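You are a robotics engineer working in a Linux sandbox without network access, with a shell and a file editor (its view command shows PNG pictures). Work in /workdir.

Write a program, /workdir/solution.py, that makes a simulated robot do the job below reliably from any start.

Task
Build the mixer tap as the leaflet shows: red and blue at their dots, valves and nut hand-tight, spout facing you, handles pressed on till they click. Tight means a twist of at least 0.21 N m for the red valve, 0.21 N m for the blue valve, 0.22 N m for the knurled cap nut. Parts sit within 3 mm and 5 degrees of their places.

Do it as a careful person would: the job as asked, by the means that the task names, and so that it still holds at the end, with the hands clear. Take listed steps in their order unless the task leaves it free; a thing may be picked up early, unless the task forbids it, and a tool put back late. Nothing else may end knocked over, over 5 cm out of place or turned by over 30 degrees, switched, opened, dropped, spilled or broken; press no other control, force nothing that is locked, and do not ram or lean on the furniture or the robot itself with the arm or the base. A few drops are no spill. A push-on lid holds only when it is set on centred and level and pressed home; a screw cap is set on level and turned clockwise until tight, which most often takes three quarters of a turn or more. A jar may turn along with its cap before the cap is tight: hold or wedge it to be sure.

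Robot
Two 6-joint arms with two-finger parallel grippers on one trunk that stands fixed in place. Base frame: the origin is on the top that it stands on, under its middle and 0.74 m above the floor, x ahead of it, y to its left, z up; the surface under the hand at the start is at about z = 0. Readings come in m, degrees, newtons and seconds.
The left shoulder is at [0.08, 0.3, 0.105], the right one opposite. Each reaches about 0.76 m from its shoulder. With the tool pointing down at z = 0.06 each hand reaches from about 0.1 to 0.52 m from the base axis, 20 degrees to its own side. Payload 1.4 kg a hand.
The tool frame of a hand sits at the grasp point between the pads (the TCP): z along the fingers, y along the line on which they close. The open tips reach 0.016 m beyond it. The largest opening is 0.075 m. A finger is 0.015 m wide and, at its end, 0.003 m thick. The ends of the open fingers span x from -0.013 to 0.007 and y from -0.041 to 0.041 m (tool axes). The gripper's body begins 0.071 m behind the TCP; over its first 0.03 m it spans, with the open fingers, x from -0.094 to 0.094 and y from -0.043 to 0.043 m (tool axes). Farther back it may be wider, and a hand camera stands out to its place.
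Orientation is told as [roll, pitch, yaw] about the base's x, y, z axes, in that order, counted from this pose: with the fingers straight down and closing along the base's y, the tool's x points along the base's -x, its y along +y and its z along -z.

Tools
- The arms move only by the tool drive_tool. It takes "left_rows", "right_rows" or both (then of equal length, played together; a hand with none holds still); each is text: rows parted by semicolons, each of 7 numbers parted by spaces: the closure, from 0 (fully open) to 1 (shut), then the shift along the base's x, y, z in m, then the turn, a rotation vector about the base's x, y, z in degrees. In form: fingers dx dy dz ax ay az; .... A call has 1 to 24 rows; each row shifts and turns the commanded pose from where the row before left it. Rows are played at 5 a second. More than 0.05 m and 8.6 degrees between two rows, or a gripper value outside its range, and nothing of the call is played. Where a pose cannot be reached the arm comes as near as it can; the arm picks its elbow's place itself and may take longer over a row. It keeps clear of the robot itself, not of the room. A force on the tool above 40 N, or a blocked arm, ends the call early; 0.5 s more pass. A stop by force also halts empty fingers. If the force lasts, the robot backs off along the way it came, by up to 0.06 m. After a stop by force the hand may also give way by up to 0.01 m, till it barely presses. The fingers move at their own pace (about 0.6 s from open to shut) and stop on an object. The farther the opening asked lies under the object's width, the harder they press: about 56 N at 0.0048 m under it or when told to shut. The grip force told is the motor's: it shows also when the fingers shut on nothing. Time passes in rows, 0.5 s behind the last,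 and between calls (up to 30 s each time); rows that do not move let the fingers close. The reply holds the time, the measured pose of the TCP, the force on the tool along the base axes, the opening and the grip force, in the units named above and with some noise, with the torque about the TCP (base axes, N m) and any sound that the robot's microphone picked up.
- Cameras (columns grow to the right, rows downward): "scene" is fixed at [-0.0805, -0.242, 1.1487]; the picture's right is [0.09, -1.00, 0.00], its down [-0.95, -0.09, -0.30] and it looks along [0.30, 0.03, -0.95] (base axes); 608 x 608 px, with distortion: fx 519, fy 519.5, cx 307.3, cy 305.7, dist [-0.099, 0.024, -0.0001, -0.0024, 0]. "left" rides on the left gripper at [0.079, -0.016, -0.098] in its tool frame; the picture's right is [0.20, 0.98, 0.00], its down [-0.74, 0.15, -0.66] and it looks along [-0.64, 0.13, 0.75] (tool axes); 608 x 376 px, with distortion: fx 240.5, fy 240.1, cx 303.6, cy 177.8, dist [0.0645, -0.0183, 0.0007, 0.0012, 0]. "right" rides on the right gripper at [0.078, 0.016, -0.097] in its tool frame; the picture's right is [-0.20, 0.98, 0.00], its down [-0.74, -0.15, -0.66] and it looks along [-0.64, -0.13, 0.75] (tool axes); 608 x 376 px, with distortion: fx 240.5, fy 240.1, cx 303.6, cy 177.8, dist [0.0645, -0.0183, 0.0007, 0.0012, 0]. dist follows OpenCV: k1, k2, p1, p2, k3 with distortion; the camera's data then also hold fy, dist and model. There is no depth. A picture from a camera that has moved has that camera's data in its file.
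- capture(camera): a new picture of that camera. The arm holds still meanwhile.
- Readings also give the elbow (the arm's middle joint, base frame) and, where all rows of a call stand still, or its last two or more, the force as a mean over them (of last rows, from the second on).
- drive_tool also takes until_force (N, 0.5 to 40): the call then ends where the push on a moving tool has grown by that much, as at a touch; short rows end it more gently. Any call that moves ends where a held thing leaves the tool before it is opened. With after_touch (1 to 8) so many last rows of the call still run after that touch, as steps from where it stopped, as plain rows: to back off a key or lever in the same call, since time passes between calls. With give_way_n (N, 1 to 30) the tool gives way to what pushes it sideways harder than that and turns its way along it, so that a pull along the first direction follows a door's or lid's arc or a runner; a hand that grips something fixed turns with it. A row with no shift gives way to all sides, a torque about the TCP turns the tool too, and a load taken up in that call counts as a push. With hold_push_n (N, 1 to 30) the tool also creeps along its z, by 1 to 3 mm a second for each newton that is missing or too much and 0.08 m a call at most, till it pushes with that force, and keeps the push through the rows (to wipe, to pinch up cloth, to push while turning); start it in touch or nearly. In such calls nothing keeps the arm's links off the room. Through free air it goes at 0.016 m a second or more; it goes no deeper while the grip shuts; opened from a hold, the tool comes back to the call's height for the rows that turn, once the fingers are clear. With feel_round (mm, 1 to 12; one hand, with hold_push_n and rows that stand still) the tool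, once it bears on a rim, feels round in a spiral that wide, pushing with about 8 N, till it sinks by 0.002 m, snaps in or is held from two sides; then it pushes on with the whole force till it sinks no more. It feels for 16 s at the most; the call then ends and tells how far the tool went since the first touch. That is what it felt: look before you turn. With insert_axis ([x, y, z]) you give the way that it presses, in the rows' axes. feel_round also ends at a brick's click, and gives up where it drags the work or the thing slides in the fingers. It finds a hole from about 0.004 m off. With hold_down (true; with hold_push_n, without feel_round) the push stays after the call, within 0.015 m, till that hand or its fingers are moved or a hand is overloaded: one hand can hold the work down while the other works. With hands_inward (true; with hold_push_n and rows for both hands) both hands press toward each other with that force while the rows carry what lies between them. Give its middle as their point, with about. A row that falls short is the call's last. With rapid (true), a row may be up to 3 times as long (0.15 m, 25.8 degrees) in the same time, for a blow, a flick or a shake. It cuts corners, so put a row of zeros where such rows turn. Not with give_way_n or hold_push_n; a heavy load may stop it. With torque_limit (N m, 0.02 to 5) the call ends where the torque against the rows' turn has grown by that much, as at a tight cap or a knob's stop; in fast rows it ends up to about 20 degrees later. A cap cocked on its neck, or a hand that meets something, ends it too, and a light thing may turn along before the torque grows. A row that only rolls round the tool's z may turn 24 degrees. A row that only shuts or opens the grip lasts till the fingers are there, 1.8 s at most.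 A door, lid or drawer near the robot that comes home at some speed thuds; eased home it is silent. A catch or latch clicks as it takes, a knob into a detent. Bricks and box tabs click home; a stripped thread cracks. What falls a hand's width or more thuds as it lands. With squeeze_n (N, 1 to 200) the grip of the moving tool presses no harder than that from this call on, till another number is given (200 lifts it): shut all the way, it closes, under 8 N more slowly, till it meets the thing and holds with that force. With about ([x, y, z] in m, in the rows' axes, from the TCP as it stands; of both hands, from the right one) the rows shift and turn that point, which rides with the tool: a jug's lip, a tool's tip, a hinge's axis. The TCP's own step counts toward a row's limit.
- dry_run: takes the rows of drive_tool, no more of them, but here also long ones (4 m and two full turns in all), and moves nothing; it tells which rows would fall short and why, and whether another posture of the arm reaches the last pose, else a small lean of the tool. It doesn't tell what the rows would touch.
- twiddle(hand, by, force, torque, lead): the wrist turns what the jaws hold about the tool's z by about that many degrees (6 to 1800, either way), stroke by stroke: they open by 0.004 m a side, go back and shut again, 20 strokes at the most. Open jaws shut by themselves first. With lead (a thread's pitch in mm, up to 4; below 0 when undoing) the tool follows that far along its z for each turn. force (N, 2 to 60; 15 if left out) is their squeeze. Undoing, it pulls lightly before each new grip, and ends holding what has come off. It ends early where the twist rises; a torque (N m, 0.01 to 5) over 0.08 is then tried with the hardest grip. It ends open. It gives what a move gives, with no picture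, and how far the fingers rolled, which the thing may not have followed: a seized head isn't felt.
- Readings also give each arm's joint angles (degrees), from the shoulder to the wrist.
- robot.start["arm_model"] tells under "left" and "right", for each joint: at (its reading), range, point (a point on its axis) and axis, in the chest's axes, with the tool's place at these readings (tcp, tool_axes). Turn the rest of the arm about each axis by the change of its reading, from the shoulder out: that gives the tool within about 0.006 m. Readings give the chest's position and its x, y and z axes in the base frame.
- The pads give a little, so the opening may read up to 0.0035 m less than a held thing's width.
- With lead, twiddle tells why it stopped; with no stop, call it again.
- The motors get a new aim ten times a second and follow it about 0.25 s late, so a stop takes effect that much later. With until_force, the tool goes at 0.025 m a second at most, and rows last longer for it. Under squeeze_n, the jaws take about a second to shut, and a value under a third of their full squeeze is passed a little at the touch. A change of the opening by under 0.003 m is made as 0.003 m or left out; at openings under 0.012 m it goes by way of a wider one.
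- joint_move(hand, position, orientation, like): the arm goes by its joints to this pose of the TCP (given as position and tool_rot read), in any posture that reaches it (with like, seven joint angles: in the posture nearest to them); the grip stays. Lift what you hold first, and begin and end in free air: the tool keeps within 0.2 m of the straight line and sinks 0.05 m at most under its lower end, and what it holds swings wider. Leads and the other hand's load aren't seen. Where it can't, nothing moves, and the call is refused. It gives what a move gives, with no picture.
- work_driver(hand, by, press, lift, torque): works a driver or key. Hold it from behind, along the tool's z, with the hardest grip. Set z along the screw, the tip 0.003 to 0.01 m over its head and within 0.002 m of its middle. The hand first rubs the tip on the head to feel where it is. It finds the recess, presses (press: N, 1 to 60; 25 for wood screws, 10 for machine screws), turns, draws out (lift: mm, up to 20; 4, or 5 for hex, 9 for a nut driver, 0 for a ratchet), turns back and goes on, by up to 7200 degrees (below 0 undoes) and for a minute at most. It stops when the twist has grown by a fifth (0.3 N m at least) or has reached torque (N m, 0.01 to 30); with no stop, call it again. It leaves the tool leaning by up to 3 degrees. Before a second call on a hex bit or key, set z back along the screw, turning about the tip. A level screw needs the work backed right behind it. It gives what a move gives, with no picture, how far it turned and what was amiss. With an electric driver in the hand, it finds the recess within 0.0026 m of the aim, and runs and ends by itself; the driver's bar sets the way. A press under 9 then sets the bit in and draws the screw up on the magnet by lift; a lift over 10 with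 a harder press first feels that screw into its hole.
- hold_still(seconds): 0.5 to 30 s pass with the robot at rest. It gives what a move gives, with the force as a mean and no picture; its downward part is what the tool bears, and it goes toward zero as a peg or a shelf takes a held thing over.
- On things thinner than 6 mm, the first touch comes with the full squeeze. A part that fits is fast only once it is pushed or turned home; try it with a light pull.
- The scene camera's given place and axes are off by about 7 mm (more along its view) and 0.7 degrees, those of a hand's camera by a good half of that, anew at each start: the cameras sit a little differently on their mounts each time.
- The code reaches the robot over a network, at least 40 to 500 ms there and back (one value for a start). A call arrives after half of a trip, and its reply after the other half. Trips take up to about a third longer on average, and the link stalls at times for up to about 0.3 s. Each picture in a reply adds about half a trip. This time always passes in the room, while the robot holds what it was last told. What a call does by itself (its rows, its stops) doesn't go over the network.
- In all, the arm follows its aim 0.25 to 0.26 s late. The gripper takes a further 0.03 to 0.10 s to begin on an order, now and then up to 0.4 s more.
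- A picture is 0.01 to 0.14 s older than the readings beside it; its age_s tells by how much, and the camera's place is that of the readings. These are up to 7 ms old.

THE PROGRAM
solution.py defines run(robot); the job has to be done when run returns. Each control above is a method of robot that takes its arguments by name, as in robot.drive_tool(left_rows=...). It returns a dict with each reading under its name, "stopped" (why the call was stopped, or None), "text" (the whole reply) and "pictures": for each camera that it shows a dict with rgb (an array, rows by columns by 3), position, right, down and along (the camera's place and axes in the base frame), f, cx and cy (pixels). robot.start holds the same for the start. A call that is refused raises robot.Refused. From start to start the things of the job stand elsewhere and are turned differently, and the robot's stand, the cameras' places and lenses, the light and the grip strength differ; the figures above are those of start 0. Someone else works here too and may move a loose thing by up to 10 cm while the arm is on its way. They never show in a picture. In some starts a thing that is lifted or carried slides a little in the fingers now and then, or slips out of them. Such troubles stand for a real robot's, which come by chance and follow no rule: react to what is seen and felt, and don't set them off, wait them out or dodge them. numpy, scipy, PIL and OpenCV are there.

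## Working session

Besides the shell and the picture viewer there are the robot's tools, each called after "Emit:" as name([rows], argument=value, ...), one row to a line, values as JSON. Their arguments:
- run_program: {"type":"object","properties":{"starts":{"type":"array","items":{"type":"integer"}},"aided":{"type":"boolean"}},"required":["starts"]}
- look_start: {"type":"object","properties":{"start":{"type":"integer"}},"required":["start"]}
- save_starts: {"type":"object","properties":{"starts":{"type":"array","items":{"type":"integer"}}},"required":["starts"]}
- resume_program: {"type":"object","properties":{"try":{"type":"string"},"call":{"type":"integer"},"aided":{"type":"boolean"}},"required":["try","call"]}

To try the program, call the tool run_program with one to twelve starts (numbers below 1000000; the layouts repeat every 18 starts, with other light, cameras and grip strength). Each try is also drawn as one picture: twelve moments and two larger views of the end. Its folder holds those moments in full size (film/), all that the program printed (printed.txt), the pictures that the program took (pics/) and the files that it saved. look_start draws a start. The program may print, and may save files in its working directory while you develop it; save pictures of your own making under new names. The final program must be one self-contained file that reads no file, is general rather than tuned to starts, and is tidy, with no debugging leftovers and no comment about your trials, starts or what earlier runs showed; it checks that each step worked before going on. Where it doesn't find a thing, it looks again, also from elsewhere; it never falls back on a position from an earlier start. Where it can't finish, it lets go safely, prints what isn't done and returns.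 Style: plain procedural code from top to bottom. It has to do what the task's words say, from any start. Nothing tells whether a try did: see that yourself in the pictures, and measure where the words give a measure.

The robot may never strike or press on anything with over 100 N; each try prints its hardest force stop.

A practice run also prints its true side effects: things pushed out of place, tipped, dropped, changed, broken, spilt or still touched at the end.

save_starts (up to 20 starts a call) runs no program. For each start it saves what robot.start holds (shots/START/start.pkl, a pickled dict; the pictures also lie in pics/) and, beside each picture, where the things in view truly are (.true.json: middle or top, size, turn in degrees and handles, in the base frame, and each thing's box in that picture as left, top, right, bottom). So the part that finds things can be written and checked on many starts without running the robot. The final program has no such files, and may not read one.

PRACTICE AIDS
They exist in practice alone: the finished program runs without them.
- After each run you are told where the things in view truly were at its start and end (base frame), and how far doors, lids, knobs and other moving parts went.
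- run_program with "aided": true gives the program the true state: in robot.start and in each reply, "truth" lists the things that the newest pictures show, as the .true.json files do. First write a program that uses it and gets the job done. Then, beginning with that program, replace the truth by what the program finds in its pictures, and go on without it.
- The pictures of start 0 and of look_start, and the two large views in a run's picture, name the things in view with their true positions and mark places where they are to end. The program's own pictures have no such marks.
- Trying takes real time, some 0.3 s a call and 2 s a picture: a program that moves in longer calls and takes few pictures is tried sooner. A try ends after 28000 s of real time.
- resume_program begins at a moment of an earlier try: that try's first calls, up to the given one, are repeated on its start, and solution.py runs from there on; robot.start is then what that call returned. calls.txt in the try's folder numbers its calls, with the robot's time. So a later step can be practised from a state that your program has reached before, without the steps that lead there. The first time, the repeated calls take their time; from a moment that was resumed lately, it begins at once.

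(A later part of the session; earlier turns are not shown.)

View /workdir/runs/003_start16/film.png

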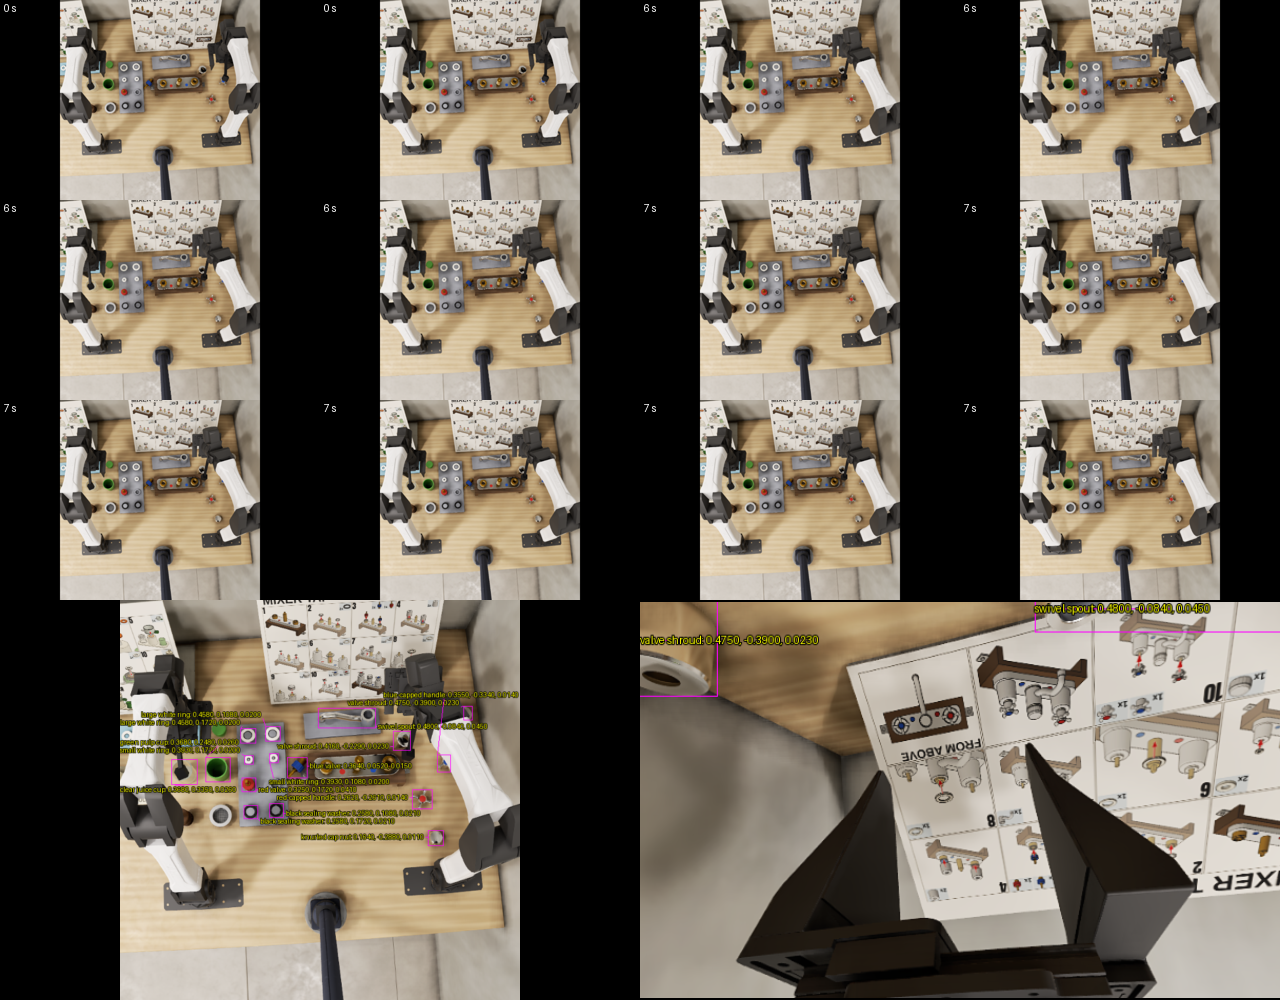

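```bash
cd /workdir; cat > kin.py <<'EOF'
import numpy as np, pickle
from scipy.spatial.transform import Rotation as Rot
R0=np.diag([-1.,1,-1])
J=[0,1,3,4,5,6]
class Arm:
    def __init__(s,start,side):
        m=start['arm_model'][side]
        s.at=np.array(m['at'])[J]; s.rng=np.array(m['range'])[J]
        s.pt=np.array(m['point'])[J]+np.array(start['chest position']); s.ax=np.array(m['axis'])[J]
        s.ax/=np.linalg.norm(s.ax,axis=1)[:,None]
        s.tcp=np.array(m['tcp'])+np.array(start['chest position']); s.R=Rot.from_matrix(np.array(m['tool_axes']).T).as_matrix()
    def fk(s,q,full=False):
        R=np.eye(3);t=np.zeros(3);P=[];A=[]
        for i in range(6):
            p=R@s.pt[i]+t; a=R@s.ax[i]; P.append(p);A.append(a)
            Q=Rot.from_rotvec(a*np.radians(q[i]-s.at[i])).as_matrix()
            R=Q@R; t=Q@(t-p)+p
        if full: return R@s.tcp+t,R@s.R,np.array(P),np.array(A)
        return R@s.tcp+t,R@s.R
    def ik(s,p,R,q0=None,margin=0):
        q=np.array(s.at if q0 is None else q0,float)
        for it in range(100):
            pp,RR,P,A=s.fk(q,True)
            e=np.r_[p-pp,0.2*Rot.from_matrix(R@RR.T).as_rotvec()]
            if np.linalg.norm(e)<1e-5: break
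            Jm=np.vstack([np.cross(A,pp-P).T,0.2*A.T])
            dq=np.degrees(np.linalg.solve(Jm.T@Jm+1e-4*np.eye(6),Jm.T@e))
            dq*=min(1,20/max(abs(dq).max(),1e-9))
            q=np.clip(q+dq,s.rng[:,0]+margin,s.rng[:,1]-margin)
        return q,np.linalg.norm(e)
def rpy(a): return Rot.from_euler('xyz',a,degrees=True).as_matrix()@R0
if __name__=='__main__':
    st=pickle.load(open('shots/0/start.pkl','rb'))
    a=Arm(st,'right')
    print(a.fk(np.array([0,0,0,0,90,0]),True))
    print(a.fk(np.array([0,0,90,90,90,0]),True))
    print(a.fk(np.array([0.3,26.9,67.2,87.8,89.7,0.4])))
    for pitch in (0,-10,-20,-45,-90,10,20,45):
      print('pitch',pitch)
      for z in (0.02,0.05,0.08,0.11,0.14,0.17,0.2,0.25,0.3):
        ok=[]
        for r in np.arange(0.05,0.8,0.01):
            q,e=a.ik(np.array([0.06+r,-0.3,z]),rpy([0,pitch,0]))
            if e<1e-4: ok.append(r)
        print('  z',z,(round(min(ok),2),round(max(ok),2),len(ok)) if ok else None)
EOF
python3 kin.py
python3 -c "
import cv2,numpy as np
ims=[cv2.resize(cv2.imread(f'runs/003_start16/pics/{n}_right.png')[::-1,::-1],None,fx=2,fy=2,interpolation=cv2.INTER_CUBIC) for n in ('006','009')]
cv2.imwrite('v/a.png',np.vstack(ims))"
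```

```text
(array([ 0.0640637 , -0.30014542,  0.85432241]), array([[ 9.99999993e-01, -5.82312706e-05,  1.00733631e-04],
       [ 5.82334805e-05,  9.99999998e-01, -2.19358869e-05],
       [-1.00732353e-04,  2.19417528e-05,  9.99999995e-01]]), array([[ 0.06      , -0.3001    ,  0.0641    ],
       [ 0.08000087, -0.30002916,  0.105     ],
       [ 0.0800123 , -0.30009941,  0.36908092],
       [ 0.02006866, -0.30003799,  0.61402928],
       [-0.01945373, -0.3000795 ,  0.68808864],
       [ 0.02003552, -0.30006079,  0.72329573]]), array([[ 0.00000000e+00,  0.00000000e+00,  1.00000000e+00],
       [-4.21902283e-05,  9.99999999e-01,  0.00000000e+00],
       [-4.21902283e-05,  9.99999999e-01,  4.73762290e-19],
       [-4.21902283e-05,  9.99999999e-01,  1.20498061e-19],
       [ 9.99999991e-01,  3.82904695e-05, -1.24717282e-04],
       [ 9.93713136e-05, -6.01742300e-05,  9.99999993e-01]]))
(array([ 0.28096561, -0.30013626,  0.18873143]), array([[-9.99999995e-01, -2.61491859e-05, -1.00731780e-04],
       [-2.61469756e-05,  9.99999999e-01, -2.19443868e-05],
       [ 1.00732353e-04, -2.19417528e-05, -9.99999995e-01]]), array([[ 0.06      , -0.3001    ,  0.0641    ],
       [ 0.08000087, -0.30002916,  0.105     ],
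       [ 0.0800123 , -0.30009941,  0.36908092],
       [ 0.32496065, -0.30002512,  0.42902456],
       [ 0.36448304, -0.3000633 ,  0.3549652 ],
       [ 0.32499379, -0.30004792,  0.31975811]]), array([[ 0.00000000e+00,  0.00000000e+00,  1.00000000e+00],
       [-4.21902283e-05,  9.99999999e-01,  0.00000000e+00],
       [-4.21902283e-05,  9.99999999e-01,  4.73762290e-19],
       [-4.21902283e-05,  9.99999999e-01,  2.00323143e-19],
       [-9.99999991e-01, -4.60899863e-05,  1.24717282e-04],
       [-9.93662357e-05, -6.01826147e-05, -9.99999993e-01]]))
(array([ 0.39614989, -0.29719357,  0.14407973]), array([[-0.99944421,  0.0018889 , -0.03328221],
       [ 0.00172214,  0.99998582,  0.00503843],
       [ 0.03329126,  0.00497832, -0.99943329]]))
pitch 0
  z 0.02 (np.float64(0.05), np.float64(0.46), 42)
  z 0.05 (np.float64(0.05), np.float64(0.45), 41)
  z 0.08 (np.float64(0.05), np.float64(0.43), 39)
  z 0.11 (np.float64(0.05), np.float64(0.4), 36)
  z 0.14 (np.float64(0.09), np.float64(0.36), 28)
  z 0.17 (np.float64(0.16), np.float64(0.29), 14)
  z 0.2 None
  z 0.25 None
  z 0.3 None
pitch -10
  z 0.02 (np.float64(0.05), np.float64(0.5), 46)
  z 0.05 (np.float64(0.05), np.float64(0.49), 45)
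  z 0.08 (np.float64(0.05), np.float64(0.48), 44)
  z 0.11 (np.float64(0.05), np.float64(0.46), 42)
  z 0.14 (np.float64(0.07), np.float64(0.44), 38)
  z 0.17 (np.float64(0.11), np.float64(0.4), 30)
  z 0.2 (np.float64(0.16), np.float64(0.34), 19)
  z 0.25 None
  z 0.3 None
pitch -20
  z 0.02 (np.float64(0.05), np.float64(0.55), 51)
  z 0.05 (np.float64(0.05), np.float64(0.54), 50)
  z 0.08 (np.float64(0.05), np.float64(0.53), 49)
  z 0.11 (np.float64(0.05), np.float64(0.51), 47)
  z 0.14 (np.float64(0.06), np.float64(0.49), 44)
  z 0.17 (np.float64(0.08), np.float64(0.47), 40)
  z 0.2 (np.float64(0.11), np.float64(0.44), 34)
  z 0.25 (np.float64(0.2), np.float64(0.35), 16)
  z 0.3 None
pitch -45
  z 0.02 (np.float64(0.13), np.float64(0.66), 54)
  z 0.05 (np.float64(0.11), np.float64(0.65), 55)
  z 0.08 (np.float64(0.09), np.float64(0.64), 56)
  z 0.11 (np.float64(0.06), np.float64(0.63), 58)
  z 0.14 (np.float64(0.05), np.float64(0.61), 57)
  z 0.17 (np.float64(0.05), np.float64(0.6), 56)
  z 0.2 (np.float64(0.05), np.float64(0.58), 54)
  z 0.25 (np.float64(0.08), np.float64(0.54), 47)
  z 0.3 (np.float64(0.11), np.float64(0.49), 39)
pitch -90
  z 0.02 (np.float64(0.5), np.float64(0.77), 28)
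  z 0.05 (np.float64(0.46), np.float64(0.77), 32)
  z 0.08 (np.float64(0.37), np.float64(0.77), 41)
  z 0.11 (np.float64(0.33), np.float64(0.77), 45)
  z 0.14 (np.float64(0.3), np.float64(0.77), 48)
  z 0.17 (np.float64(0.23), np.float64(0.76), 54)
  z 0.2 (np.float64(0.22), np.float64(0.75), 54)
  z 0.25 (np.float64(0.18), np.float64(0.74), 57)
  z 0.3 (np.float64(0.11), np.float64(0.71), 61)
pitch 10
  z 0.02 (np.float64(0.05), np.float64(0.41), 37)
  z 0.05 (np.float64(0.05), np.float64(0.39), 35)
  z 0.08 (np.float64(0.05), np.float64(0.36), 32)
  z 0.11 (np.float64(0.06), np.float64(0.32), 27)
  z 0.14 (np.float64(0.13), np.float64(0.25), 13)
  z 0.17 None
  z 0.2 None
  z 0.25 None
  z 0.3 None
pitch 20
  z 0.02 (np.float64(0.05), np.float64(0.35), 31)
  z 0.05 (np.float64(0.05), np.float64(0.32), 28)
  z 0.08 (np.float64(0.05), np.float64(0.28), 24)
  z 0.11 (np.float64(0.07), np.float64(0.22), 16)
  z 0.14 None
  z 0.17 None
  z 0.2 None
  z 0.25 None
  z 0.3 None
pitch 45
  z 0.02 (np.float64(0.05), np.float64(0.21), 17)
  z 0.05 (np.float64(0.05), np.float64(0.17), 13)
  z 0.08 (np.float64(0.05), np.float64(0.1), 6)
  z 0.11 None
  z 0.14 None
  z 0.17 None
  z 0.2 None
  z 0.25 None
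  z 0.3 None
```

View /workdir/v/a.png

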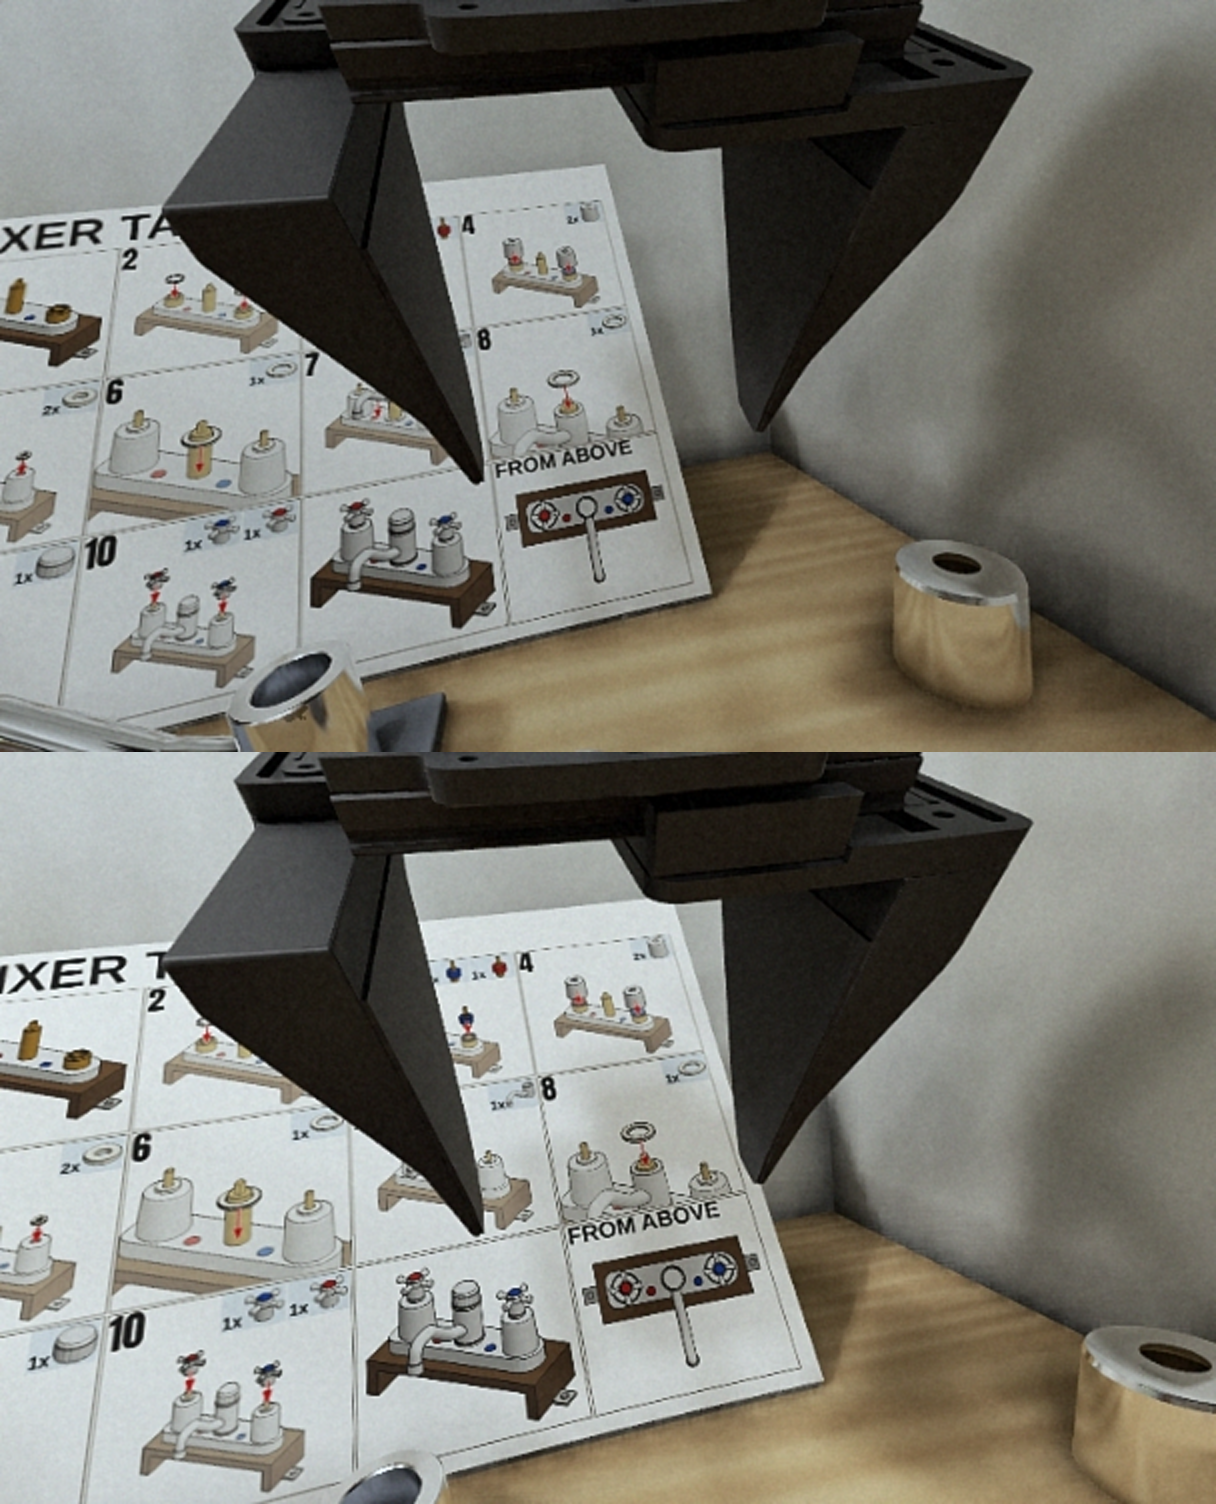

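```bash
cd /workdir; cat > solution.py <<'EOF'
import numpy as np, pickle, time
from scipy.spatial.transform import Rotation as Rot
R0=np.diag([-1.,1,-1])
def rpy(a): return Rot.from_euler('xyz',a,degrees=True).as_matrix()@R0
def run(robot):
    s=robot.start
    def show(tag,r):
        print(tag,r['t'],r['right_position'],r['right_tool_rot'],r['right_force'],r['right_joint angles'],r['stopped'], round(time.time()-t0,2))
    t0=time.time()
    show('start',s)
    r=robot.drive_tool(right_rows='0 -0.04 0 0.005 0 0 0; 0 -0.04 0 0.005 0 0 0'); show('-80',r)
    r=robot.hold_still(seconds=1); show('hold',r)
    for i in range(3):
        r=robot.drive_tool(right_rows='0 0 0 0 0 0 0'); show('zero',r)
    for ax in range(3):
      for sg in (1,-1):
        for i in range(8):
            d=np.zeros(3); d[ax]=sg*0.0005
            r=robot.drive_tool(right_rows='0 %f %f %f 0 0 0'%tuple(d)); show(f'ax{ax} {sg}',r)
    for ax in range(3):
      for sg in (1,-1):
        for i in range(5):
            d=np.zeros(3); d[ax]=sg*0.5
            r=robot.drive_tool(right_rows='0 0 0 0 %f %f %f'%tuple(d)); show(f'rot{ax} {sg}',r)
    r=robot.capture(camera='right'); print(time.time()-t0, r.keys())
    r=robot.capture(camera='right'); print(time.time()-t0)
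    r=robot.capture(camera='scene'); print(time.time()-t0)
    print({k:v for k,v in r['pictures']['scene'].items() if k!='rgb'})
EOF
```

```text
(no output)
```

Emit:
run_program(starts=[18,19])

```text
start 18: the program ran to its end; ended at 85 s after 86 calls; force stops 0; side effects: none; picture: runs/004_start18/film.png
truly, at the start (base frame, m): black sealing washer middle [0.177, -0.08, 0.021], turned -90.0 degrees; valve shroud middle [0.466, -0.595, 0.023], turned -164.0 degrees; small white ring middle [0.312, -0.079, 0.02], turned -90.0 degrees; large white ring middle [0.377, -0.079, 0.02], turned -90.0 degrees; black sealing washer middle [0.177, -0.144, 0.021], turned -90.0 degrees; valve shroud middle [0.074, -0.463, 0.023], turned -50.0 degrees; small white ring middle [0.312, -0.143, 0.02], turned -90.0 degrees; large white ring middle [0.377, -0.143, 0.02], turned -90.0 degrees; swivel spout middle [0.473, -0.322, 0.045], turned -170.0 degrees; red valve middle [0.323, -0.198, 0.016], turned 157.0 degrees; red-capped handle middle [0.351, -0.595, 0.014], turned -111.0 degrees; blue valve middle [0.256, -0.206, 0.016], turned -8.0 degrees; blue-capped handle middle [0.215, -0.669, 0.014], turned 140.0 degrees; knurled cap nut middle [0.258, -0.518, 0.011], turned 77.0 degrees; juicer stand middle [0.348, 0.275, 0.058], turned -90.0 degrees; orange sealing ring middle [0.478, 0.315, 0.02], turned -90.0 degrees
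truly, at the end (base frame, m): black sealing washer middle [0.177, -0.08, 0.021], turned -90.0 degrees; valve shroud middle [0.466, -0.595, 0.023], turned -164.0 degrees; small white ring middle [0.312, -0.079, 0.02], turned -90.0 degrees; large white ring middle [0.377, -0.079, 0.02], turned -90.0 degrees; black sealing washer middle [0.177, -0.144, 0.021], turned -90.0 degrees; valve shroud middle [0.074, -0.463, 0.023], turned -50.0 degrees; small white ring middle [0.312, -0.143, 0.02], turned -90.0 degrees; large white ring middle [0.377, -0.143, 0.02], turned -90.0 degrees; swivel spout middle [0.473, -0.322, 0.045], turned -170.0 degrees; red valve middle [0.323, -0.198, 0.016], turned 157.0 degrees; red-capped handle middle [0.351, -0.595, 0.014], turned -111.0 degrees; blue valve middle [0.256, -0.206, 0.016], turned -8.0 degrees; blue-capped handle middle [0.215, -0.669, 0.014], turned 140.0 degrees; knurled cap nut middle [0.258, -0.518, 0.011], turned 77.0 degrees; juicer stand middle [0.348, 0.275, 0.058], turned -90.0 degrees; orange sealing ring middle [0.478, 0.315, 0.02], turned -90.0 degrees
-0.297, 0.1275] [0.3, 3.6, 0.2] [0.4, 0.2, 0.2] [0.4, 9.8, 0.0, 94.1, 79.8, 89.6, 0.2] None 44.29
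rot1 1 68.3 [0.3176, -0.2971, 0.1271] [0.3, 4.3, -0.1] [-3.0, -0.2, -1.2] [0.3, 10.4, 0.0, 93.7, 80.3, 89.6, 0.4] None 44.72
rot1 -1 69.3 [0.3178, -0.2971, 0.1272] [0.3, 4.3, 0.0] [-0.7, 0.6, -0.4] [0.3, 10.3, 0.0, 93.7, 80.2, 89.7, 0.4] None 45.5
rot1 -1 70.3 [0.3179, -0.2964, 0.1269] [0.3, 4.1, 0.1] [0.5, 0.7, 0.6] [0.5, 10.2, 0.0, 93.9, 80.0, 89.7, 0.4] None 45.93
rot1 -1 71.3 [0.3174, -0.2973, 0.127] [0.3, 3.5, -0.1] [1.4, -0.5, 0.6] [0.3, 9.6, 0.0, 94.4, 79.5, 89.7, 0.4] None 46.41
rot1 -1 72.3 [0.3179, -0.2967, 0.1277] [0.2, 3.0, 0.1] [1.0, -1.1, 0.4] [0.5, 9.2, 0.0, 94.6, 79.2, 89.8, 0.4] None 46.88
rot1 -1 73.3 [0.3175, -0.2971, 0.1272] [0.4, 2.3, 0.0] [1.8, -0.8, 0.2] [0.3, 8.5, 0.0, 95.4, 78.4, 89.6, 0.3] None 47.35
rot2 1 74.3 [0.3176, -0.2971, 0.1273] [0.3, 2.4, 0.2] [0.7, 0.2, 0.4] [0.4, 8.5, 0.0, 95.4, 78.5, 89.7, 0.2] None 47.83
rot2 1 75.3 [0.3175, -0.2968, 0.1274] [0.3, 2.4, 0.7] [0.1, 0.3, -0.3] [0.5, 8.5, 0.0, 95.4, 78.5, 89.7, -0.1] None 48.6
rot2 1 76.2 [0.3176, -0.2971, 0.1273] [0.3, 2.4, 1.2] [0.8, -0.4, 0.3] [0.5, 8.5, 0.0, 95.4, 78.5, 89.7, -0.7] None 49.04
rot2 1 77.2 [0.3177, -0.2975, 0.1273] [0.3, 2.4, 1.9] [-0.7, -0.7, -0.6] [0.6, 8.5, 0.0, 95.4, 78.5, 89.7, -1.3] None 49.64
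rot2 1 78.3 [0.3172, -0.2972, 0.1275] [0.4, 2.5, 2.1] [-3.0, 0.3, -2.0] [0.6, 8.5, 0.0, 95.4, 78.6, 89.6, -1.5] None 50.12
rot2 -1 79.3 [0.3179, -0.2969, 0.1276] [0.3, 2.2, 2.1] [-0.2, 0.4, -0.4] [0.7, 8.4, 0.0, 95.4, 78.4, 89.7, -1.4] None 50.74
rot2 -1 80.3 [0.3177, -0.297, 0.1275] [0.4, 2.3, 1.8] [0.1, -0.1, -0.2] [0.6, 8.5, 0.0, 95.4, 78.4, 89.7, -1.1] None 51.59
rot2 -1 81.2 [0.3173, -0.2965, 0.1272] [0.4, 2.2, 1.2] [-1.5, 0.1, 0.0] [0.7, 8.4, 0.0, 95.6, 78.2, 89.7, -0.5] None 52.02
rot2 -1 82.2 [0.3174, -0.2969, 0.1272] [0.3, 2.2, 1.0] [0.3, 0.2, -0.6] [0.6, 8.3, 0.0, 95.6, 78.2, 89.7, -0.4] None 52.44
rot2 -1 83.2 [0.3174, -0.2968, 0.1272] [0.3, 2.2, 0.3] [-0.3, -1.0, -0.4] [0.5, 8.3, 0.0, 95.6, 78.2, 89.7, 0.2] None 52.87
53.67813491821289 dict_keys(['stopped', 'text', 'taken', 'pictures'])
54.295376777648926
55.621418714523315
{'position': array([ 0.0634, -0.1167,  1.1822]), 'right': array([-0.229 , -0.9734,  0.    ]), 'down': array([-0.956 ,  0.2249, -0.1886]), 'along': array([ 0.1836, -0.0432, -0.9821]), 'f': 499.1, 'cx': 307.3, 'cy': 305.7, 'fy': 499.6, 'dist': array([-0.099 ,  0.024 , -0.0001, -0.0024,  0.    ]), 'model': 'radial', 'age_s': 0.114}

start 19: the program ran to its end; ended at 83 s after 86 calls; force stops 0; side effects: none; picture: runs/004_start19/film.png
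truly, at the start (base frame, m): black sealing washer middle [0.201, 0.002, 0.021], turned -89.0 degrees; valve shroud middle [0.447, -0.485, 0.023], turned -67.0 degrees; small white ring middle [0.336, 0.005, 0.02], turned -89.0 degrees; large white ring middle [0.401, 0.007, 0.02], turned -89.0 degrees; black sealing washer middle [0.203, -0.062, 0.021], turned -89.0 degrees; valve shroud middle [0.113, -0.45, 0.023], turned 116.0 degrees; small white ring middle [0.338, -0.059, 0.02], turned -89.0 degrees; large white ring middle [0.403, -0.057, 0.02], turned -89.0 degrees; swivel spout middle [0.442, -0.274, 0.023], turned 69.0 degrees; red valve middle [0.15, -0.027, 0.016], turned -147.0 degrees; red-capped handle middle [0.234, -0.242, 0.014], turned -84.0 degrees; blue valve middle [0.178, -0.112, 0.016], turned -88.0 degrees; blue-capped handle middle [0.351, -0.475, 0.014], turned -10.0 degrees; knurled cap nut middle [0.227, -0.439, 0.011], turned 75.0 degrees; juicer stand middle [0.348, 0.375, 0.058], turned -90.0 degrees; white thrust washer middle [0.478, 0.34, 0.02], turned -90.0 degrees
truly, at the end (base frame, m): black sealing washer middle [0.201, 0.002, 0.021], turned -89.0 degrees; valve shroud middle [0.447, -0.485, 0.023], turned -67.0 degrees; small white ring middle [0.336, 0.005, 0.02], turned -89.0 degrees; large white ring middle [0.401, 0.007, 0.02], turned -89.0 degrees; black sealing washer middle [0.203, -0.062, 0.021], turned -89.0 degrees; valve shroud middle [0.113, -0.45, 0.023], turned 116.0 degrees; small white ring middle [0.338, -0.059, 0.02], turned -89.0 degrees; large white ring middle [0.403, -0.057, 0.02], turned -89.0 degrees; swivel spout middle [0.442, -0.274, 0.023], turned 69.0 degrees; red valve middle [0.15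, -0.027, 0.016], turned -147.0 degrees; red-capped handle middle [0.234, -0.242, 0.014], turned -84.0 degrees; blue valve middle [0.178, -0.112, 0.016], turned -88.0 degrees; blue-capped handle middle [0.351, -0.475, 0.014], turned -10.0 degrees; knurled cap nut middle [0.227, -0.439, 0.011], turned 75.0 degrees; juicer stand middle [0.348, 0.375, 0.058], turned -90.0 degrees; white thrust washer middle [0.478, 0.34, 0.02], turned -90.0 degrees
.1249] [0.7, -6.5, -1.9] [3.5, -0.5, -1.5] [0.1, 9.6, 0.0, 93.4, 70.5, 89.5, 1.9] None 45.93
rot1 1 66.7 [0.3601, -0.2967, 0.1249] [0.3, -5.7, -1.6] [4.5, -0.8, -0.2] [0.3, 10.4, 0.0, 92.6, 71.3, 89.8, 1.9] None 46.39
rot1 -1 67.7 [0.3601, -0.2967, 0.125] [0.4, -5.7, -1.6] [6.5, -0.8, 0.3] [0.3, 10.4, 0.0, 92.5, 71.3, 89.8, 1.9] None 46.85
rot1 -1 68.7 [0.36, -0.2966, 0.1254] [0.3, -6.2, -1.8] [6.4, -1.1, 0.5] [0.3, 9.9, 0.0, 92.9, 70.9, 89.9, 2.1] None 47.3
rot1 -1 69.7 [0.36, -0.2968, 0.1255] [0.4, -7.0, -1.8] [3.9, -0.5, -1.1] [0.2, 9.2, 0.0, 93.8, 70.1, 89.8, 2.0] None 47.78
rot1 -1 70.7 [0.3598, -0.2967, 0.1259] [0.4, -7.2, -1.7] [7.6, -0.1, 1.5] [0.2, 9.0, 0.0, 93.9, 70.0, 89.8, 1.9] None 48.54
rot1 -1 71.7 [0.3597, -0.297, 0.1262] [0.4, -7.4, -1.8] [8.3, 0.3, 0.4] [0.2, 8.7, 0.0, 94.1, 69.7, 89.8, 2.0] None 48.97
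rot2 1 72.6 [0.3597, -0.2967, 0.126] [0.3, -7.4, -1.7] [6.3, 0.0, 1.3] [0.3, 8.8, 0.0, 94.1, 69.7, 89.9, 2.0] None 49.42
rot2 1 73.6 [0.36, -0.2967, 0.1261] [0.3, -7.5, -1.3] [6.8, -0.1, 0.9] [0.3, 8.7, 0.0, 94.1, 69.6, 90.0, 1.6] None 49.87
rot2 1 74.7 [0.3602, -0.2965, 0.1262] [0.3, -8.0, -1.0] [6.0, -0.3, 0.4] [0.4, 8.3, 0.0, 94.5, 69.1, 89.9, 1.3] None 50.39
rot2 1 75.6 [0.3608, -0.2964, 0.1261] [0.4, -8.1, -0.1] [6.8, -0.4, 0.3] [0.4, 8.3, 0.0, 94.6, 69.0, 89.7, 0.5] None 51.07
rot2 1 76.6 [0.3608, -0.2965, 0.1261] [0.4, -8.1, -0.1] [5.8, -0.4, -1.5] [0.4, 8.3, 0.0, 94.6, 69.0, 89.7, 0.5] None 51.85
rot2 -1 77.5 [0.3608, -0.2965, 0.1261] [0.4, -8.1, -0.1] [5.2, -0.7, -0.6] [0.4, 8.3, 0.0, 94.6, 69.0, 89.7, 0.5] None 52.28
rot2 -1 78.5 [0.3608, -0.2966, 0.1262] [0.4, -8.1, -0.2] [6.4, -1.0, -0.5] [0.4, 8.3, 0.0, 94.6, 69.0, 89.7, 0.6] None 52.71
rot2 -1 79.5 [0.3607, -0.2969, 0.1262] [0.4, -8.1, -0.4] [8.0, -0.4, 0.4] [0.3, 8.3, 0.0, 94.6, 69.0, 89.7, 0.7] None 53.15
rot2 -1 80.5 [0.3606, -0.2964, 0.1261] [0.4, -8.1, -0.5] [5.7, -1.1, 0.0] [0.4, 8.3, 0.0, 94.6, 69.0, 89.7, 0.9] None 53.58
rot2 -1 81.4 [0.3602, -0.2965, 0.1262] [0.3, -8.0, -1.1] [5.8, 0.1, 0.8] [0.4, 8.3, 0.0, 94.6, 69.1, 89.9, 1.4] None 54.01
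55.4214608669281 dict_keys(['stopped', 'text', 'taken', 'pictures'])
56.2273588180542
57.63948726654053
{'position': array([ 0.0824, -0.2353,  1.1536]), 'right': array([ 0.3962, -0.9182,  0.    ]), 'down': array([-0.9037, -0.3899, -0.1767]), 'along': array([ 0.1622,  0.07  , -0.9843]), 'f': 595.5, 'cx': 307.3, 'cy': 305.7, 'fy': 596.1, 'dist': array([-0.099 ,  0.024 , -0.0001, -0.0024,  0.    ]), 'model': 'radial', 'age_s': 0.085}
```

```bash
cd /workdir; ls runs; cat runs/*start18/printed.txt
```

```text
002_start1
003_start16
004_start18
004_start19
start 0.0 [0.3976, -0.2968, 0.1178] [0.3, 2.0, 0.0] [-0.7, 0.4, -0.1] [0.4, 26.7, 0.0, 73.6, 81.8, 89.7, 0.3] None 0.0
-80 1.1 [0.3182, -0.2974, 0.1282] [0.3, 2.4, 0.0] [2.2, 0.5, 0.9] [0.4, 8.7, 0.0, 94.9, 78.8, 89.7, 0.4] None 0.6
hold 2.9 [0.3171, -0.2966, 0.1279] [0.3, 2.6, 0.0] [0.4, 0.5, -0.1] [0.5, 8.7, 0.0, 95.1, 78.8, 89.7, 0.4] None 1.28
zero 3.9 [0.3171, -0.2966, 0.1279] [0.3, 2.6, 0.0] [1.0, 0.3, 1.1] [0.5, 8.7, 0.0, 95.1, 78.8, 89.7, 0.4] None 1.76
zero 4.9 [0.3171, -0.2966, 0.1279] [0.3, 2.6, 0.0] [0.5, 1.0, 0.1] [0.5, 8.7, 0.0, 95.1, 78.8, 89.7, 0.4] None 2.18
zero 5.9 [0.3171, -0.2966, 0.1279] [0.3, 2.6, 0.0] [-0.2, 0.6, 1.0] [0.5, 8.7, 0.0, 95.1, 78.8, 89.7, 0.4] None 2.6
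ax0 1 6.9 [0.3171, -0.2966, 0.1279] [0.3, 2.6, 0.0] [0.5, 0.1, 0.0] [0.5, 8.7, 0.0, 95.1, 78.8, 89.7, 0.4] None 3.36
ax0 1 8.0 [0.3173, -0.2963, 0.1278] [0.3, 2.6, 0.1] [0.0, -0.2, 0.9] [0.5, 8.7, 0.0, 95.1, 78.8, 89.7, 0.4] None 3.79
ax0 1 9.0 [0.3173, -0.2966, 0.1278] [0.3, 2.6, 0.0] [0.4, -0.4, 0.5] [0.5, 8.7, 0.0, 95.1, 78.8, 89.7, 0.4] None 4.23
ax0 1 10.0 [0.3173, -0.2966, 0.1278] [0.3, 2.6, 0.0] [0.4, -0.8, -0.3] [0.5, 8.7, 0.0, 95.1, 78.8, 89.7, 0.4] None 4.65
ax0 1 11.0 [0.3176, -0.2969, 0.1279] [0.3, 2.5, 0.0] [1.6, 0.3, 0.3] [0.4, 8.7, 0.0, 95.1, 78.7, 89.7, 0.4] None 5.05
ax0 1 11.9 [0.3177, -0.2964, 0.1279] [0.3, 2.5, 0.1] [-0.6, 0.0, -0.7] [0.5, 8.7, 0.0, 95.0, 78.8, 89.7, 0.4] None 5.91
ax0 1 12.9 [0.3177, -0.2964, 0.1279] [0.3, 2.5, 0.1] [-0.8, -0.8, -0.3] [0.5, 8.7, 0.0, 95.0, 78.8, 89.7, 0.4] None 6.31
ax0 1 13.9 [0.3196, -0.2968, 0.1281] [0.3, 2.4, 0.1] [-0.4, 0.3, -0.4] [0.5, 9.0, 0.0, 94.6, 78.8, 89.7, 0.4] None 6.73
ax0 -1 14.9 [0.3202, -0.2966, 0.1278] [0.3, 2.2, 0.0] [0.7, 0.0, -0.2] [0.5, 8.9, 0.0, 94.7, 78.5, 89.7, 0.4] None 7.15
ax0 -1 15.9 [0.3199, -0.2966, 0.1279] [0.3, 2.2, 0.0] [0.5, -0.1, 0.7] [0.5, 8.9, 0.0, 94.7, 78.6, 89.7, 0.4] None 7.61
ax0 -1 16.9 [0.32, -0.2966, 0.1278] [0.3, 2.2, 0.0] [-0.1, 0.5, 0.6] [0.5, 8.9, 0.0, 94.7, 78.6, 89.7, 0.4] None 8.02
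ax0 -1 17.9 [0.32, -0.2966, 0.1278] [0.3, 2.2, 0.0] [0.4, 0.0, 0.2] [0.5, 8.9, 0.0, 94.7, 78.6, 89.7, 0.4] None 8.8
ax0 -1 18.9 [0.3191, -0.2967, 0.1274] [0.3, 2.3, 0.1] [-0.2, 0.1, 0.5] [0.5, 8.9, 0.0, 94.9, 78.6, 89.7, 0.4] None 9.21
ax0 -1 19.8 [0.3191, -0.2967, 0.1274] [0.3, 2.4, 0.1] [1.0, -0.5, 0.3] [0.5, 8.9, 0.0, 94.9, 78.6, 89.7, 0.4] None 9.63
ax0 -1 20.8 [0.3177, -0.2973, 0.1274] [0.3, 2.5, 0.0] [0.2, -0.3, -0.4] [0.4, 8.7, 0.0, 95.2, 78.6, 89.7, 0.4] None 10.17
ax0 -1 21.8 [0.3179, -0.2968, 0.1273] [0.3, 2.4, 0.0] [0.4, 0.2, 0.3] [0.5, 8.7, 0.0, 95.3, 78.5, 89.7, 0.4] None 10.64
ax1 1 22.8 [0.3176, -0.2957, 0.1275] [0.3, 2.3, 0.1] [2.0, -0.4, 1.3] [0.7, 8.5, 0.0, 95.4, 78.4, 89.7, 0.6] None 11.15
ax1 1 23.7 [0.3174, -0.2962, 0.127] [0.3, 2.4, 0.0] [-0.1, 0.6, 0.7] [0.6, 8.5, 0.0, 95.5, 78.4, 89.7, 0.5] None 12.73
ax1 1 24.7 [0.3173, -0.2958, 0.1271] [0.3, 2.4, 0.1] [1.1, 1.0, -0.2] [0.7, 8.5, 0.0, 95.5, 78.4, 89.7, 0.6] None 15.11
ax1 1 25.7 [0.3173, -0.2959, 0.1271] [0.3, 2.4, 0.1] [0.1, -0.2, 0.0] [0.6, 8.5, 0.0, 95.5, 78.4, 89.7, 0.6] None 15.98
ax1 1 26.7 [0.3172, -0.2954, 0.1269] [0.3, 2.4, 0.1] [0.5, -0.2, 0.2] [0.7, 8.5, 0.0, 95.5, 78.4, 89.7, 0.6] None 16.95
ax1 1 27.7 [0.3172, -0.2943, 0.1271] [0.2, 2.4, 0.1] [0.7, -0.1, -0.5] [0.9, 8.5, 0.0, 95.5, 78.4, 89.7, 0.8] None 17.92
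ax1 1 28.6 [0.3172, -0.2943, 0.1271] [0.2, 2.4, 0.1] [0.7, -0.3, -0.1] [0.9, 8.5, 0.0, 95.5, 78.4, 89.7, 0.8] None 18.89
ax1 1 29.6 [0.3175, -0.2937, 0.1271] [0.2, 2.3, 0.0] [2.4, -0.2, 1.3] [1.1, 8.5, 0.0, 95.5, 78.4, 89.7, 1.0] None 20.43
ax1 -1 30.6 [0.3174, -0.2933, 0.127] [0.2, 2.4, 0.1] [0.7, -0.5, -0.2] [1.1, 8.5, 0.0, 95.5, 78.4, 89.7, 1.0] None 21.02
ax1 -1 31.6 [0.3174, -0.2935, 0.127] [0.2, 2.4, 0.1] [-0.3, 0.5, 0.0] [1.1, 8.5, 0.0, 95.5, 78.4, 89.7, 1.0] None 21.71
ax1 -1 32.7 [0.3174, -0.2935, 0.127] [0.2, 2.4, 0.1] [0.4, -0.2, -0.8] [1.1, 8.5, 0.0, 95.5, 78.4, 89.7, 1.0] None 22.45
ax1 -1 33.7 [0.3174, -0.2942, 0.127] [0.2, 2.4, 0.0] [-0.5, -0.1, 0.2] [1.0, 8.5, 0.0, 95.5, 78.4, 89.7, 0.9] None 23.06
ax1 -1 34.7 [0.3174, -0.2942, 0.1271] [0.2, 2.4, 0.0] [-0.4, -0.5, 0.5] [1.0, 8.5, 0.0, 95.5, 78.4, 89.7, 0.9] None 24.04
ax1 -1 35.6 [0.3173, -0.2946, 0.1269] [0.2, 2.4, 0.0] [0.2, 0.7, -0.6] [0.9, 8.5, 0.0, 95.5, 78.4, 89.7, 0.9] None 24.57
ax1 -1 36.6 [0.3173, -0.2949, 0.1269] [0.2, 2.4, 0.0] [0.0, -0.2, -0.1] [0.8, 8.5, 0.0, 95.4, 78.4, 89.7, 0.8] None 25.1
ax1 -1 37.6 [0.3173, -0.2958, 0.1271] [0.2, 2.4, 0.0] [0.1, -0.1, -0.8] [0.6, 8.5, 0.0, 95.4, 78.4, 89.7, 0.7] None 25.89
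ax2 1 38.6 [0.3174, -0.2957, 0.1271] [0.2, 2.4, 0.0] [-0.5, -0.3, 0.3] [0.7, 8.5, 0.0, 95.4, 78.4, 89.7, 0.7] None 26.48
ax2 1 39.5 [0.3174, -0.2959, 0.1275] [0.2, 2.3, -0.1] [-1.4, 0.3, 0.7] [0.6, 8.5, 0.0, 95.4, 78.5, 89.7, 0.7] None 27.11
ax2 1 40.5 [0.3175, -0.296, 0.1275] [0.2, 2.3, -0.1] [-0.3, 0.3, 0.2] [0.6, 8.5, 0.0, 95.4, 78.5, 89.7, 0.7] None 28.18
ax2 1 41.5 [0.3175, -0.296, 0.1275] [0.2, 2.3, -0.1] [-0.8, -1.1, -1.2] [0.6, 8.5, 0.0, 95.4, 78.5, 89.7, 0.7] None 28.68
ax2 1 42.5 [0.3168, -0.2958, 0.1281] [0.2, 2.4, -0.1] [0.2, 0.3, -0.8] [0.6, 8.5, 0.0, 95.3, 78.7, 89.7, 0.7] None 29.26
ax2 1 43.5 [0.3178, -0.2964, 0.1292] [0.2, 2.3, -0.1] [-0.6, 0.8, -0.6] [0.5, 8.5, 0.0, 95.0, 78.8, 89.7, 0.6] None 29.76
ax2 1 44.4 [0.3178, -0.2964, 0.1292] [0.2, 2.2, -0.1] [-0.5, 0.2, -1.4] [0.6, 8.5, 0.0, 95.0, 78.8, 89.7, 0.6] None 30.34
ax2 1 45.4 [0.3177, -0.296, 0.1302] [0.2, 2.2, 0.0] [-0.3, -0.1, -0.7] [0.6, 8.5, 0.0, 94.7, 79.0, 89.7, 0.7] None 31.08
ax2 -1 46.4 [0.318, -0.2963, 0.1301] [0.3, 2.2, 0.0] [0.3, 0.1, -0.7] [0.6, 8.5, 0.0, 94.8, 79.0, 89.7, 0.6] None 32.13
ax2 -1 47.4 [0.318, -0.2963, 0.1301] [0.3, 2.2, 0.0] [0.1, 0.5, 0.9] [0.6, 8.5, 0.0, 94.8, 79.0, 89.7, 0.6] None 32.84
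ax2 -1 48.4 [0.3182, -0.2965, 0.13] [0.3, 2.1, 0.0] [0.8, -0.5, -0.5] [0.5, 8.5, 0.0, 94.8, 78.9, 89.7, 0.6] None 33.46
ax2 -1 49.4 [0.3181, -0.2965, 0.13] [0.3, 2.1, 0.0] [0.7, -0.2, -0.1] [0.5, 8.5, 0.0, 94.8, 78.9, 89.7, 0.6] None 34.17
ax2 -1 50.4 [0.318, -0.2965, 0.1294] [0.3, 2.2, -0.1] [0.7, -0.5, 0.5] [0.5, 8.5, 0.0, 94.9, 78.8, 89.7, 0.6] None 34.77
ax2 -1 51.4 [0.318, -0.2965, 0.1294] [0.3, 2.2, -0.1] [0.7, 0.9, 0.0] [0.5, 8.5, 0.0, 94.9, 78.8, 89.7, 0.6] None 35.33
ax2 -1 52.3 [0.318, -0.2961, 0.1286] [0.3, 2.2, 0.0] [0.3, -0.1, 0.0] [0.6, 8.5, 0.0, 95.1, 78.6, 89.7, 0.6] None 36.34
ax2 -1 53.3 [0.3173, -0.2958, 0.1279] [0.3, 2.3, 0.1] [-1.2, 0.1, -0.1] [0.7, 8.5, 0.0, 95.3, 78.5, 89.7, 0.6] None 36.87
rot0 1 54.3 [0.3173, -0.2962, 0.1279] [0.6, 2.3, -0.1] [1.3, -0.4, 0.3] [0.4, 8.5, 0.0, 95.3, 78.5, 89.4, 0.4] None 37.39
rot0 1 55.3 [0.3173, -0.2962, 0.1279] [0.9, 2.3, -0.1] [0.8, 0.9, 0.4] [0.2, 8.4, 0.0, 95.3, 78.5, 89.1, 0.4] None 37.94
rot0 1 56.3 [0.3172, -0.2963, 0.1279] [1.5, 2.3, 0.1] [0.9, 0.4, 0.1] [-0.1, 8.5, 0.0, 95.3, 78.5, 88.5, -0.2] None 38.38
rot0 1 57.3 [0.3174, -0.2963, 0.1279] [1.9, 2.3, 0.0] [0.4, 0.9, -0.3] [-0.3, 8.4, 0.0, 95.3, 78.5, 88.1, -0.3] None 38.82
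rot0 1 58.3 [0.3172, -0.2963, 0.1281] [2.4, 2.3, -0.1] [0.0, -0.2, 0.5] [-0.7, 8.4, 0.0, 95.3, 78.6, 87.6, -0.5] None 39.66
rot0 -1 59.4 [0.3173, -0.2962, 0.1281] [2.4, 2.3, -0.1] [0.0, 0.4, 0.7] [-0.6, 8.4, 0.0, 95.4, 78.5, 87.6, -0.5] None 40.12
rot0 -1 60.4 [0.3168, -0.2963, 0.1276] [2.0, 2.3, 0.1] [-0.2, 0.0, -0.6] [-0.4, 8.3, 0.0, 95.6, 78.4, 88.1, -0.5] None 40.56
rot0 -1 61.4 [0.3177, -0.2968, 0.1271] [1.5, 2.1, 0.1] [0.0, 0.1, 0.0] [-0.2, 8.3, 0.0, 95.6, 78.2, 88.5, -0.3] None 40.99
rot0 -1 62.4 [0.3175, -0.2968, 0.1271] [1.3, 2.1, 0.2] [-0.4, 0.1, 0.0] [0.0, 8.3, 0.0, 95.6, 78.3, 88.7, -0.3] None 41.48
rot0 -1 63.4 [0.3176, -0.2967, 0.1269] [0.4, 2.0, 0.3] [0.9, 0.1, 0.2] [0.5, 8.3, 0.0, 95.6, 78.1, 89.6, 0.2] None 42.2
rot1 1 64.3 [0.3172, -0.2969, 0.1277] [0.2, 2.6, 0.3] [-1.6, 0.3, -0.6] [0.5, 8.7, 0.0, 95.1, 78.8, 89.7, 0.2] None 42.67
rot1 1 65.3 [0.317, -0.2972, 0.1274] [0.4, 2.9, 0.2] [-0.7, -0.8, -0.5] [0.4, 8.9, 0.0, 95.0, 79.0, 89.6, 0.1] None 43.13
rot1 1 66.4 [0.3172, -0.2968, 0.1273] [0.3, 3.2, 0.2] [-1.5, 0.0, -1.1] [0.4, 9.2, 0.0, 94.8, 79.2, 89.6, 0.2] None 43.63
rot1 1 67.4 [0.3178, -0.297, 0.1275] [0.3, 3.6, 0.2] [0.4, 0.2, 0.2] [0.4, 9.8, 0.0, 94.1, 79.8, 89.6, 0.2] None 44.29
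rot1 1 68.3 [0.3176, -0.2971, 0.1271] [0.3, 4.3, -0.1] [-3.0, -0.2, -1.2] [0.3, 10.4, 0.0, 93.7, 80.3, 89.6, 0.4] None 44.72
rot1 -1 69.3 [0.3178, -0.2971, 0.1272] [0.3, 4.3, 0.0] [-0.7, 0.6, -0.4] [0.3, 10.3, 0.0, 93.7, 80.2, 89.7, 0.4] None 45.5
rot1 -1 70.3 [0.3179, -0.2964, 0.1269] [0.3, 4.1, 0.1] [0.5, 0.7, 0.6] [0.5, 10.2, 0.0, 93.9, 80.0, 89.7, 0.4] None 45.93
rot1 -1 71.3 [0.3174, -0.2973, 0.127] [0.3, 3.5, -0.1] [1.4, -0.5, 0.6] [0.3, 9.6, 0.0, 94.4, 79.5, 89.7, 0.4] None 46.41
rot1 -1 72.3 [0.3179, -0.2967, 0.1277] [0.2, 3.0, 0.1] [1.0, -1.1, 0.4] [0.5, 9.2, 0.0, 94.6, 79.2, 89.8, 0.4] None 46.88
rot1 -1 73.3 [0.3175, -0.2971, 0.1272] [0.4, 2.3, 0.0] [1.8, -0.8, 0.2] [0.3, 8.5, 0.0, 95.4, 78.4, 89.6, 0.3] None 47.35
rot2 1 74.3 [0.3176, -0.2971, 0.1273] [0.3, 2.4, 0.2] [0.7, 0.2, 0.4] [0.4, 8.5, 0.0, 95.4, 78.5, 89.7, 0.2] None 47.83
rot2 1 75.3 [0.3175, -0.2968, 0.1274] [0.3, 2.4, 0.7] [0.1, 0.3, -0.3] [0.5, 8.5, 0.0, 95.4, 78.5, 89.7, -0.1] None 48.6
rot2 1 76.2 [0.3176, -0.2971, 0.1273] [0.3, 2.4, 1.2] [0.8, -0.4, 0.3] [0.5, 8.5, 0.0, 95.4, 78.5, 89.7, -0.7] None 49.04
rot2 1 77.2 [0.3177, -0.2975, 0.1273] [0.3, 2.4, 1.9] [-0.7, -0.7, -0.6] [0.6, 8.5, 0.0, 95.4, 78.5, 89.7, -1.3] None 49.64
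rot2 1 78.3 [0.3172, -0.2972, 0.1275] [0.4, 2.5, 2.1] [-3.0, 0.3, -2.0] [0.6, 8.5, 0.0, 95.4, 78.6, 89.6, -1.5] None 50.12
rot2 -1 79.3 [0.3179, -0.2969, 0.1276] [0.3, 2.2, 2.1] [-0.2, 0.4, -0.4] [0.7, 8.4, 0.0, 95.4, 78.4, 89.7, -1.4] None 50.74
rot2 -1 80.3 [0.3177, -0.297, 0.1275] [0.4, 2.3, 1.8] [0.1, -0.1, -0.2] [0.6, 8.5, 0.0, 95.4, 78.4, 89.7, -1.1] None 51.59
rot2 -1 81.2 [0.3173, -0.2965, 0.1272] [0.4, 2.2, 1.2] [-1.5, 0.1, 0.0] [0.7, 8.4, 0.0, 95.6, 78.2, 89.7, -0.5] None 52.02
rot2 -1 82.2 [0.3174, -0.2969, 0.1272] [0.3, 2.2, 1.0] [0.3, 0.2, -0.6] [0.6, 8.3, 0.0, 95.6, 78.2, 89.7, -0.4] None 52.44
rot2 -1 83.2 [0.3174, -0.2968, 0.1272] [0.3, 2.2, 0.3] [-0.3, -1.0, -0.4] [0.5, 8.3, 0.0, 95.6, 78.2, 89.7, 0.2] None 52.87
53.67813491821289 dict_keys(['stopped', 'text', 'taken', 'pictures'])
54.295376777648926
55.621418714523315
{'position': array([ 0.0634, -0.1167,  1.1822]), 'right': array([-0.229 , -0.9734,  0.    ]), 'down': array([-0.956 ,  0.2249, -0.1886]), 'along': array([ 0.1836, -0.0432, -0.9821]), 'f': 499.1, 'cx': 307.3, 'cy': 305.7, 'fy': 499.6, 'dist': array([-0.099 ,  0.024 , -0.0001, -0.0024,  0.    ]), 'model': 'radial', 'age_s': 0.114}
```

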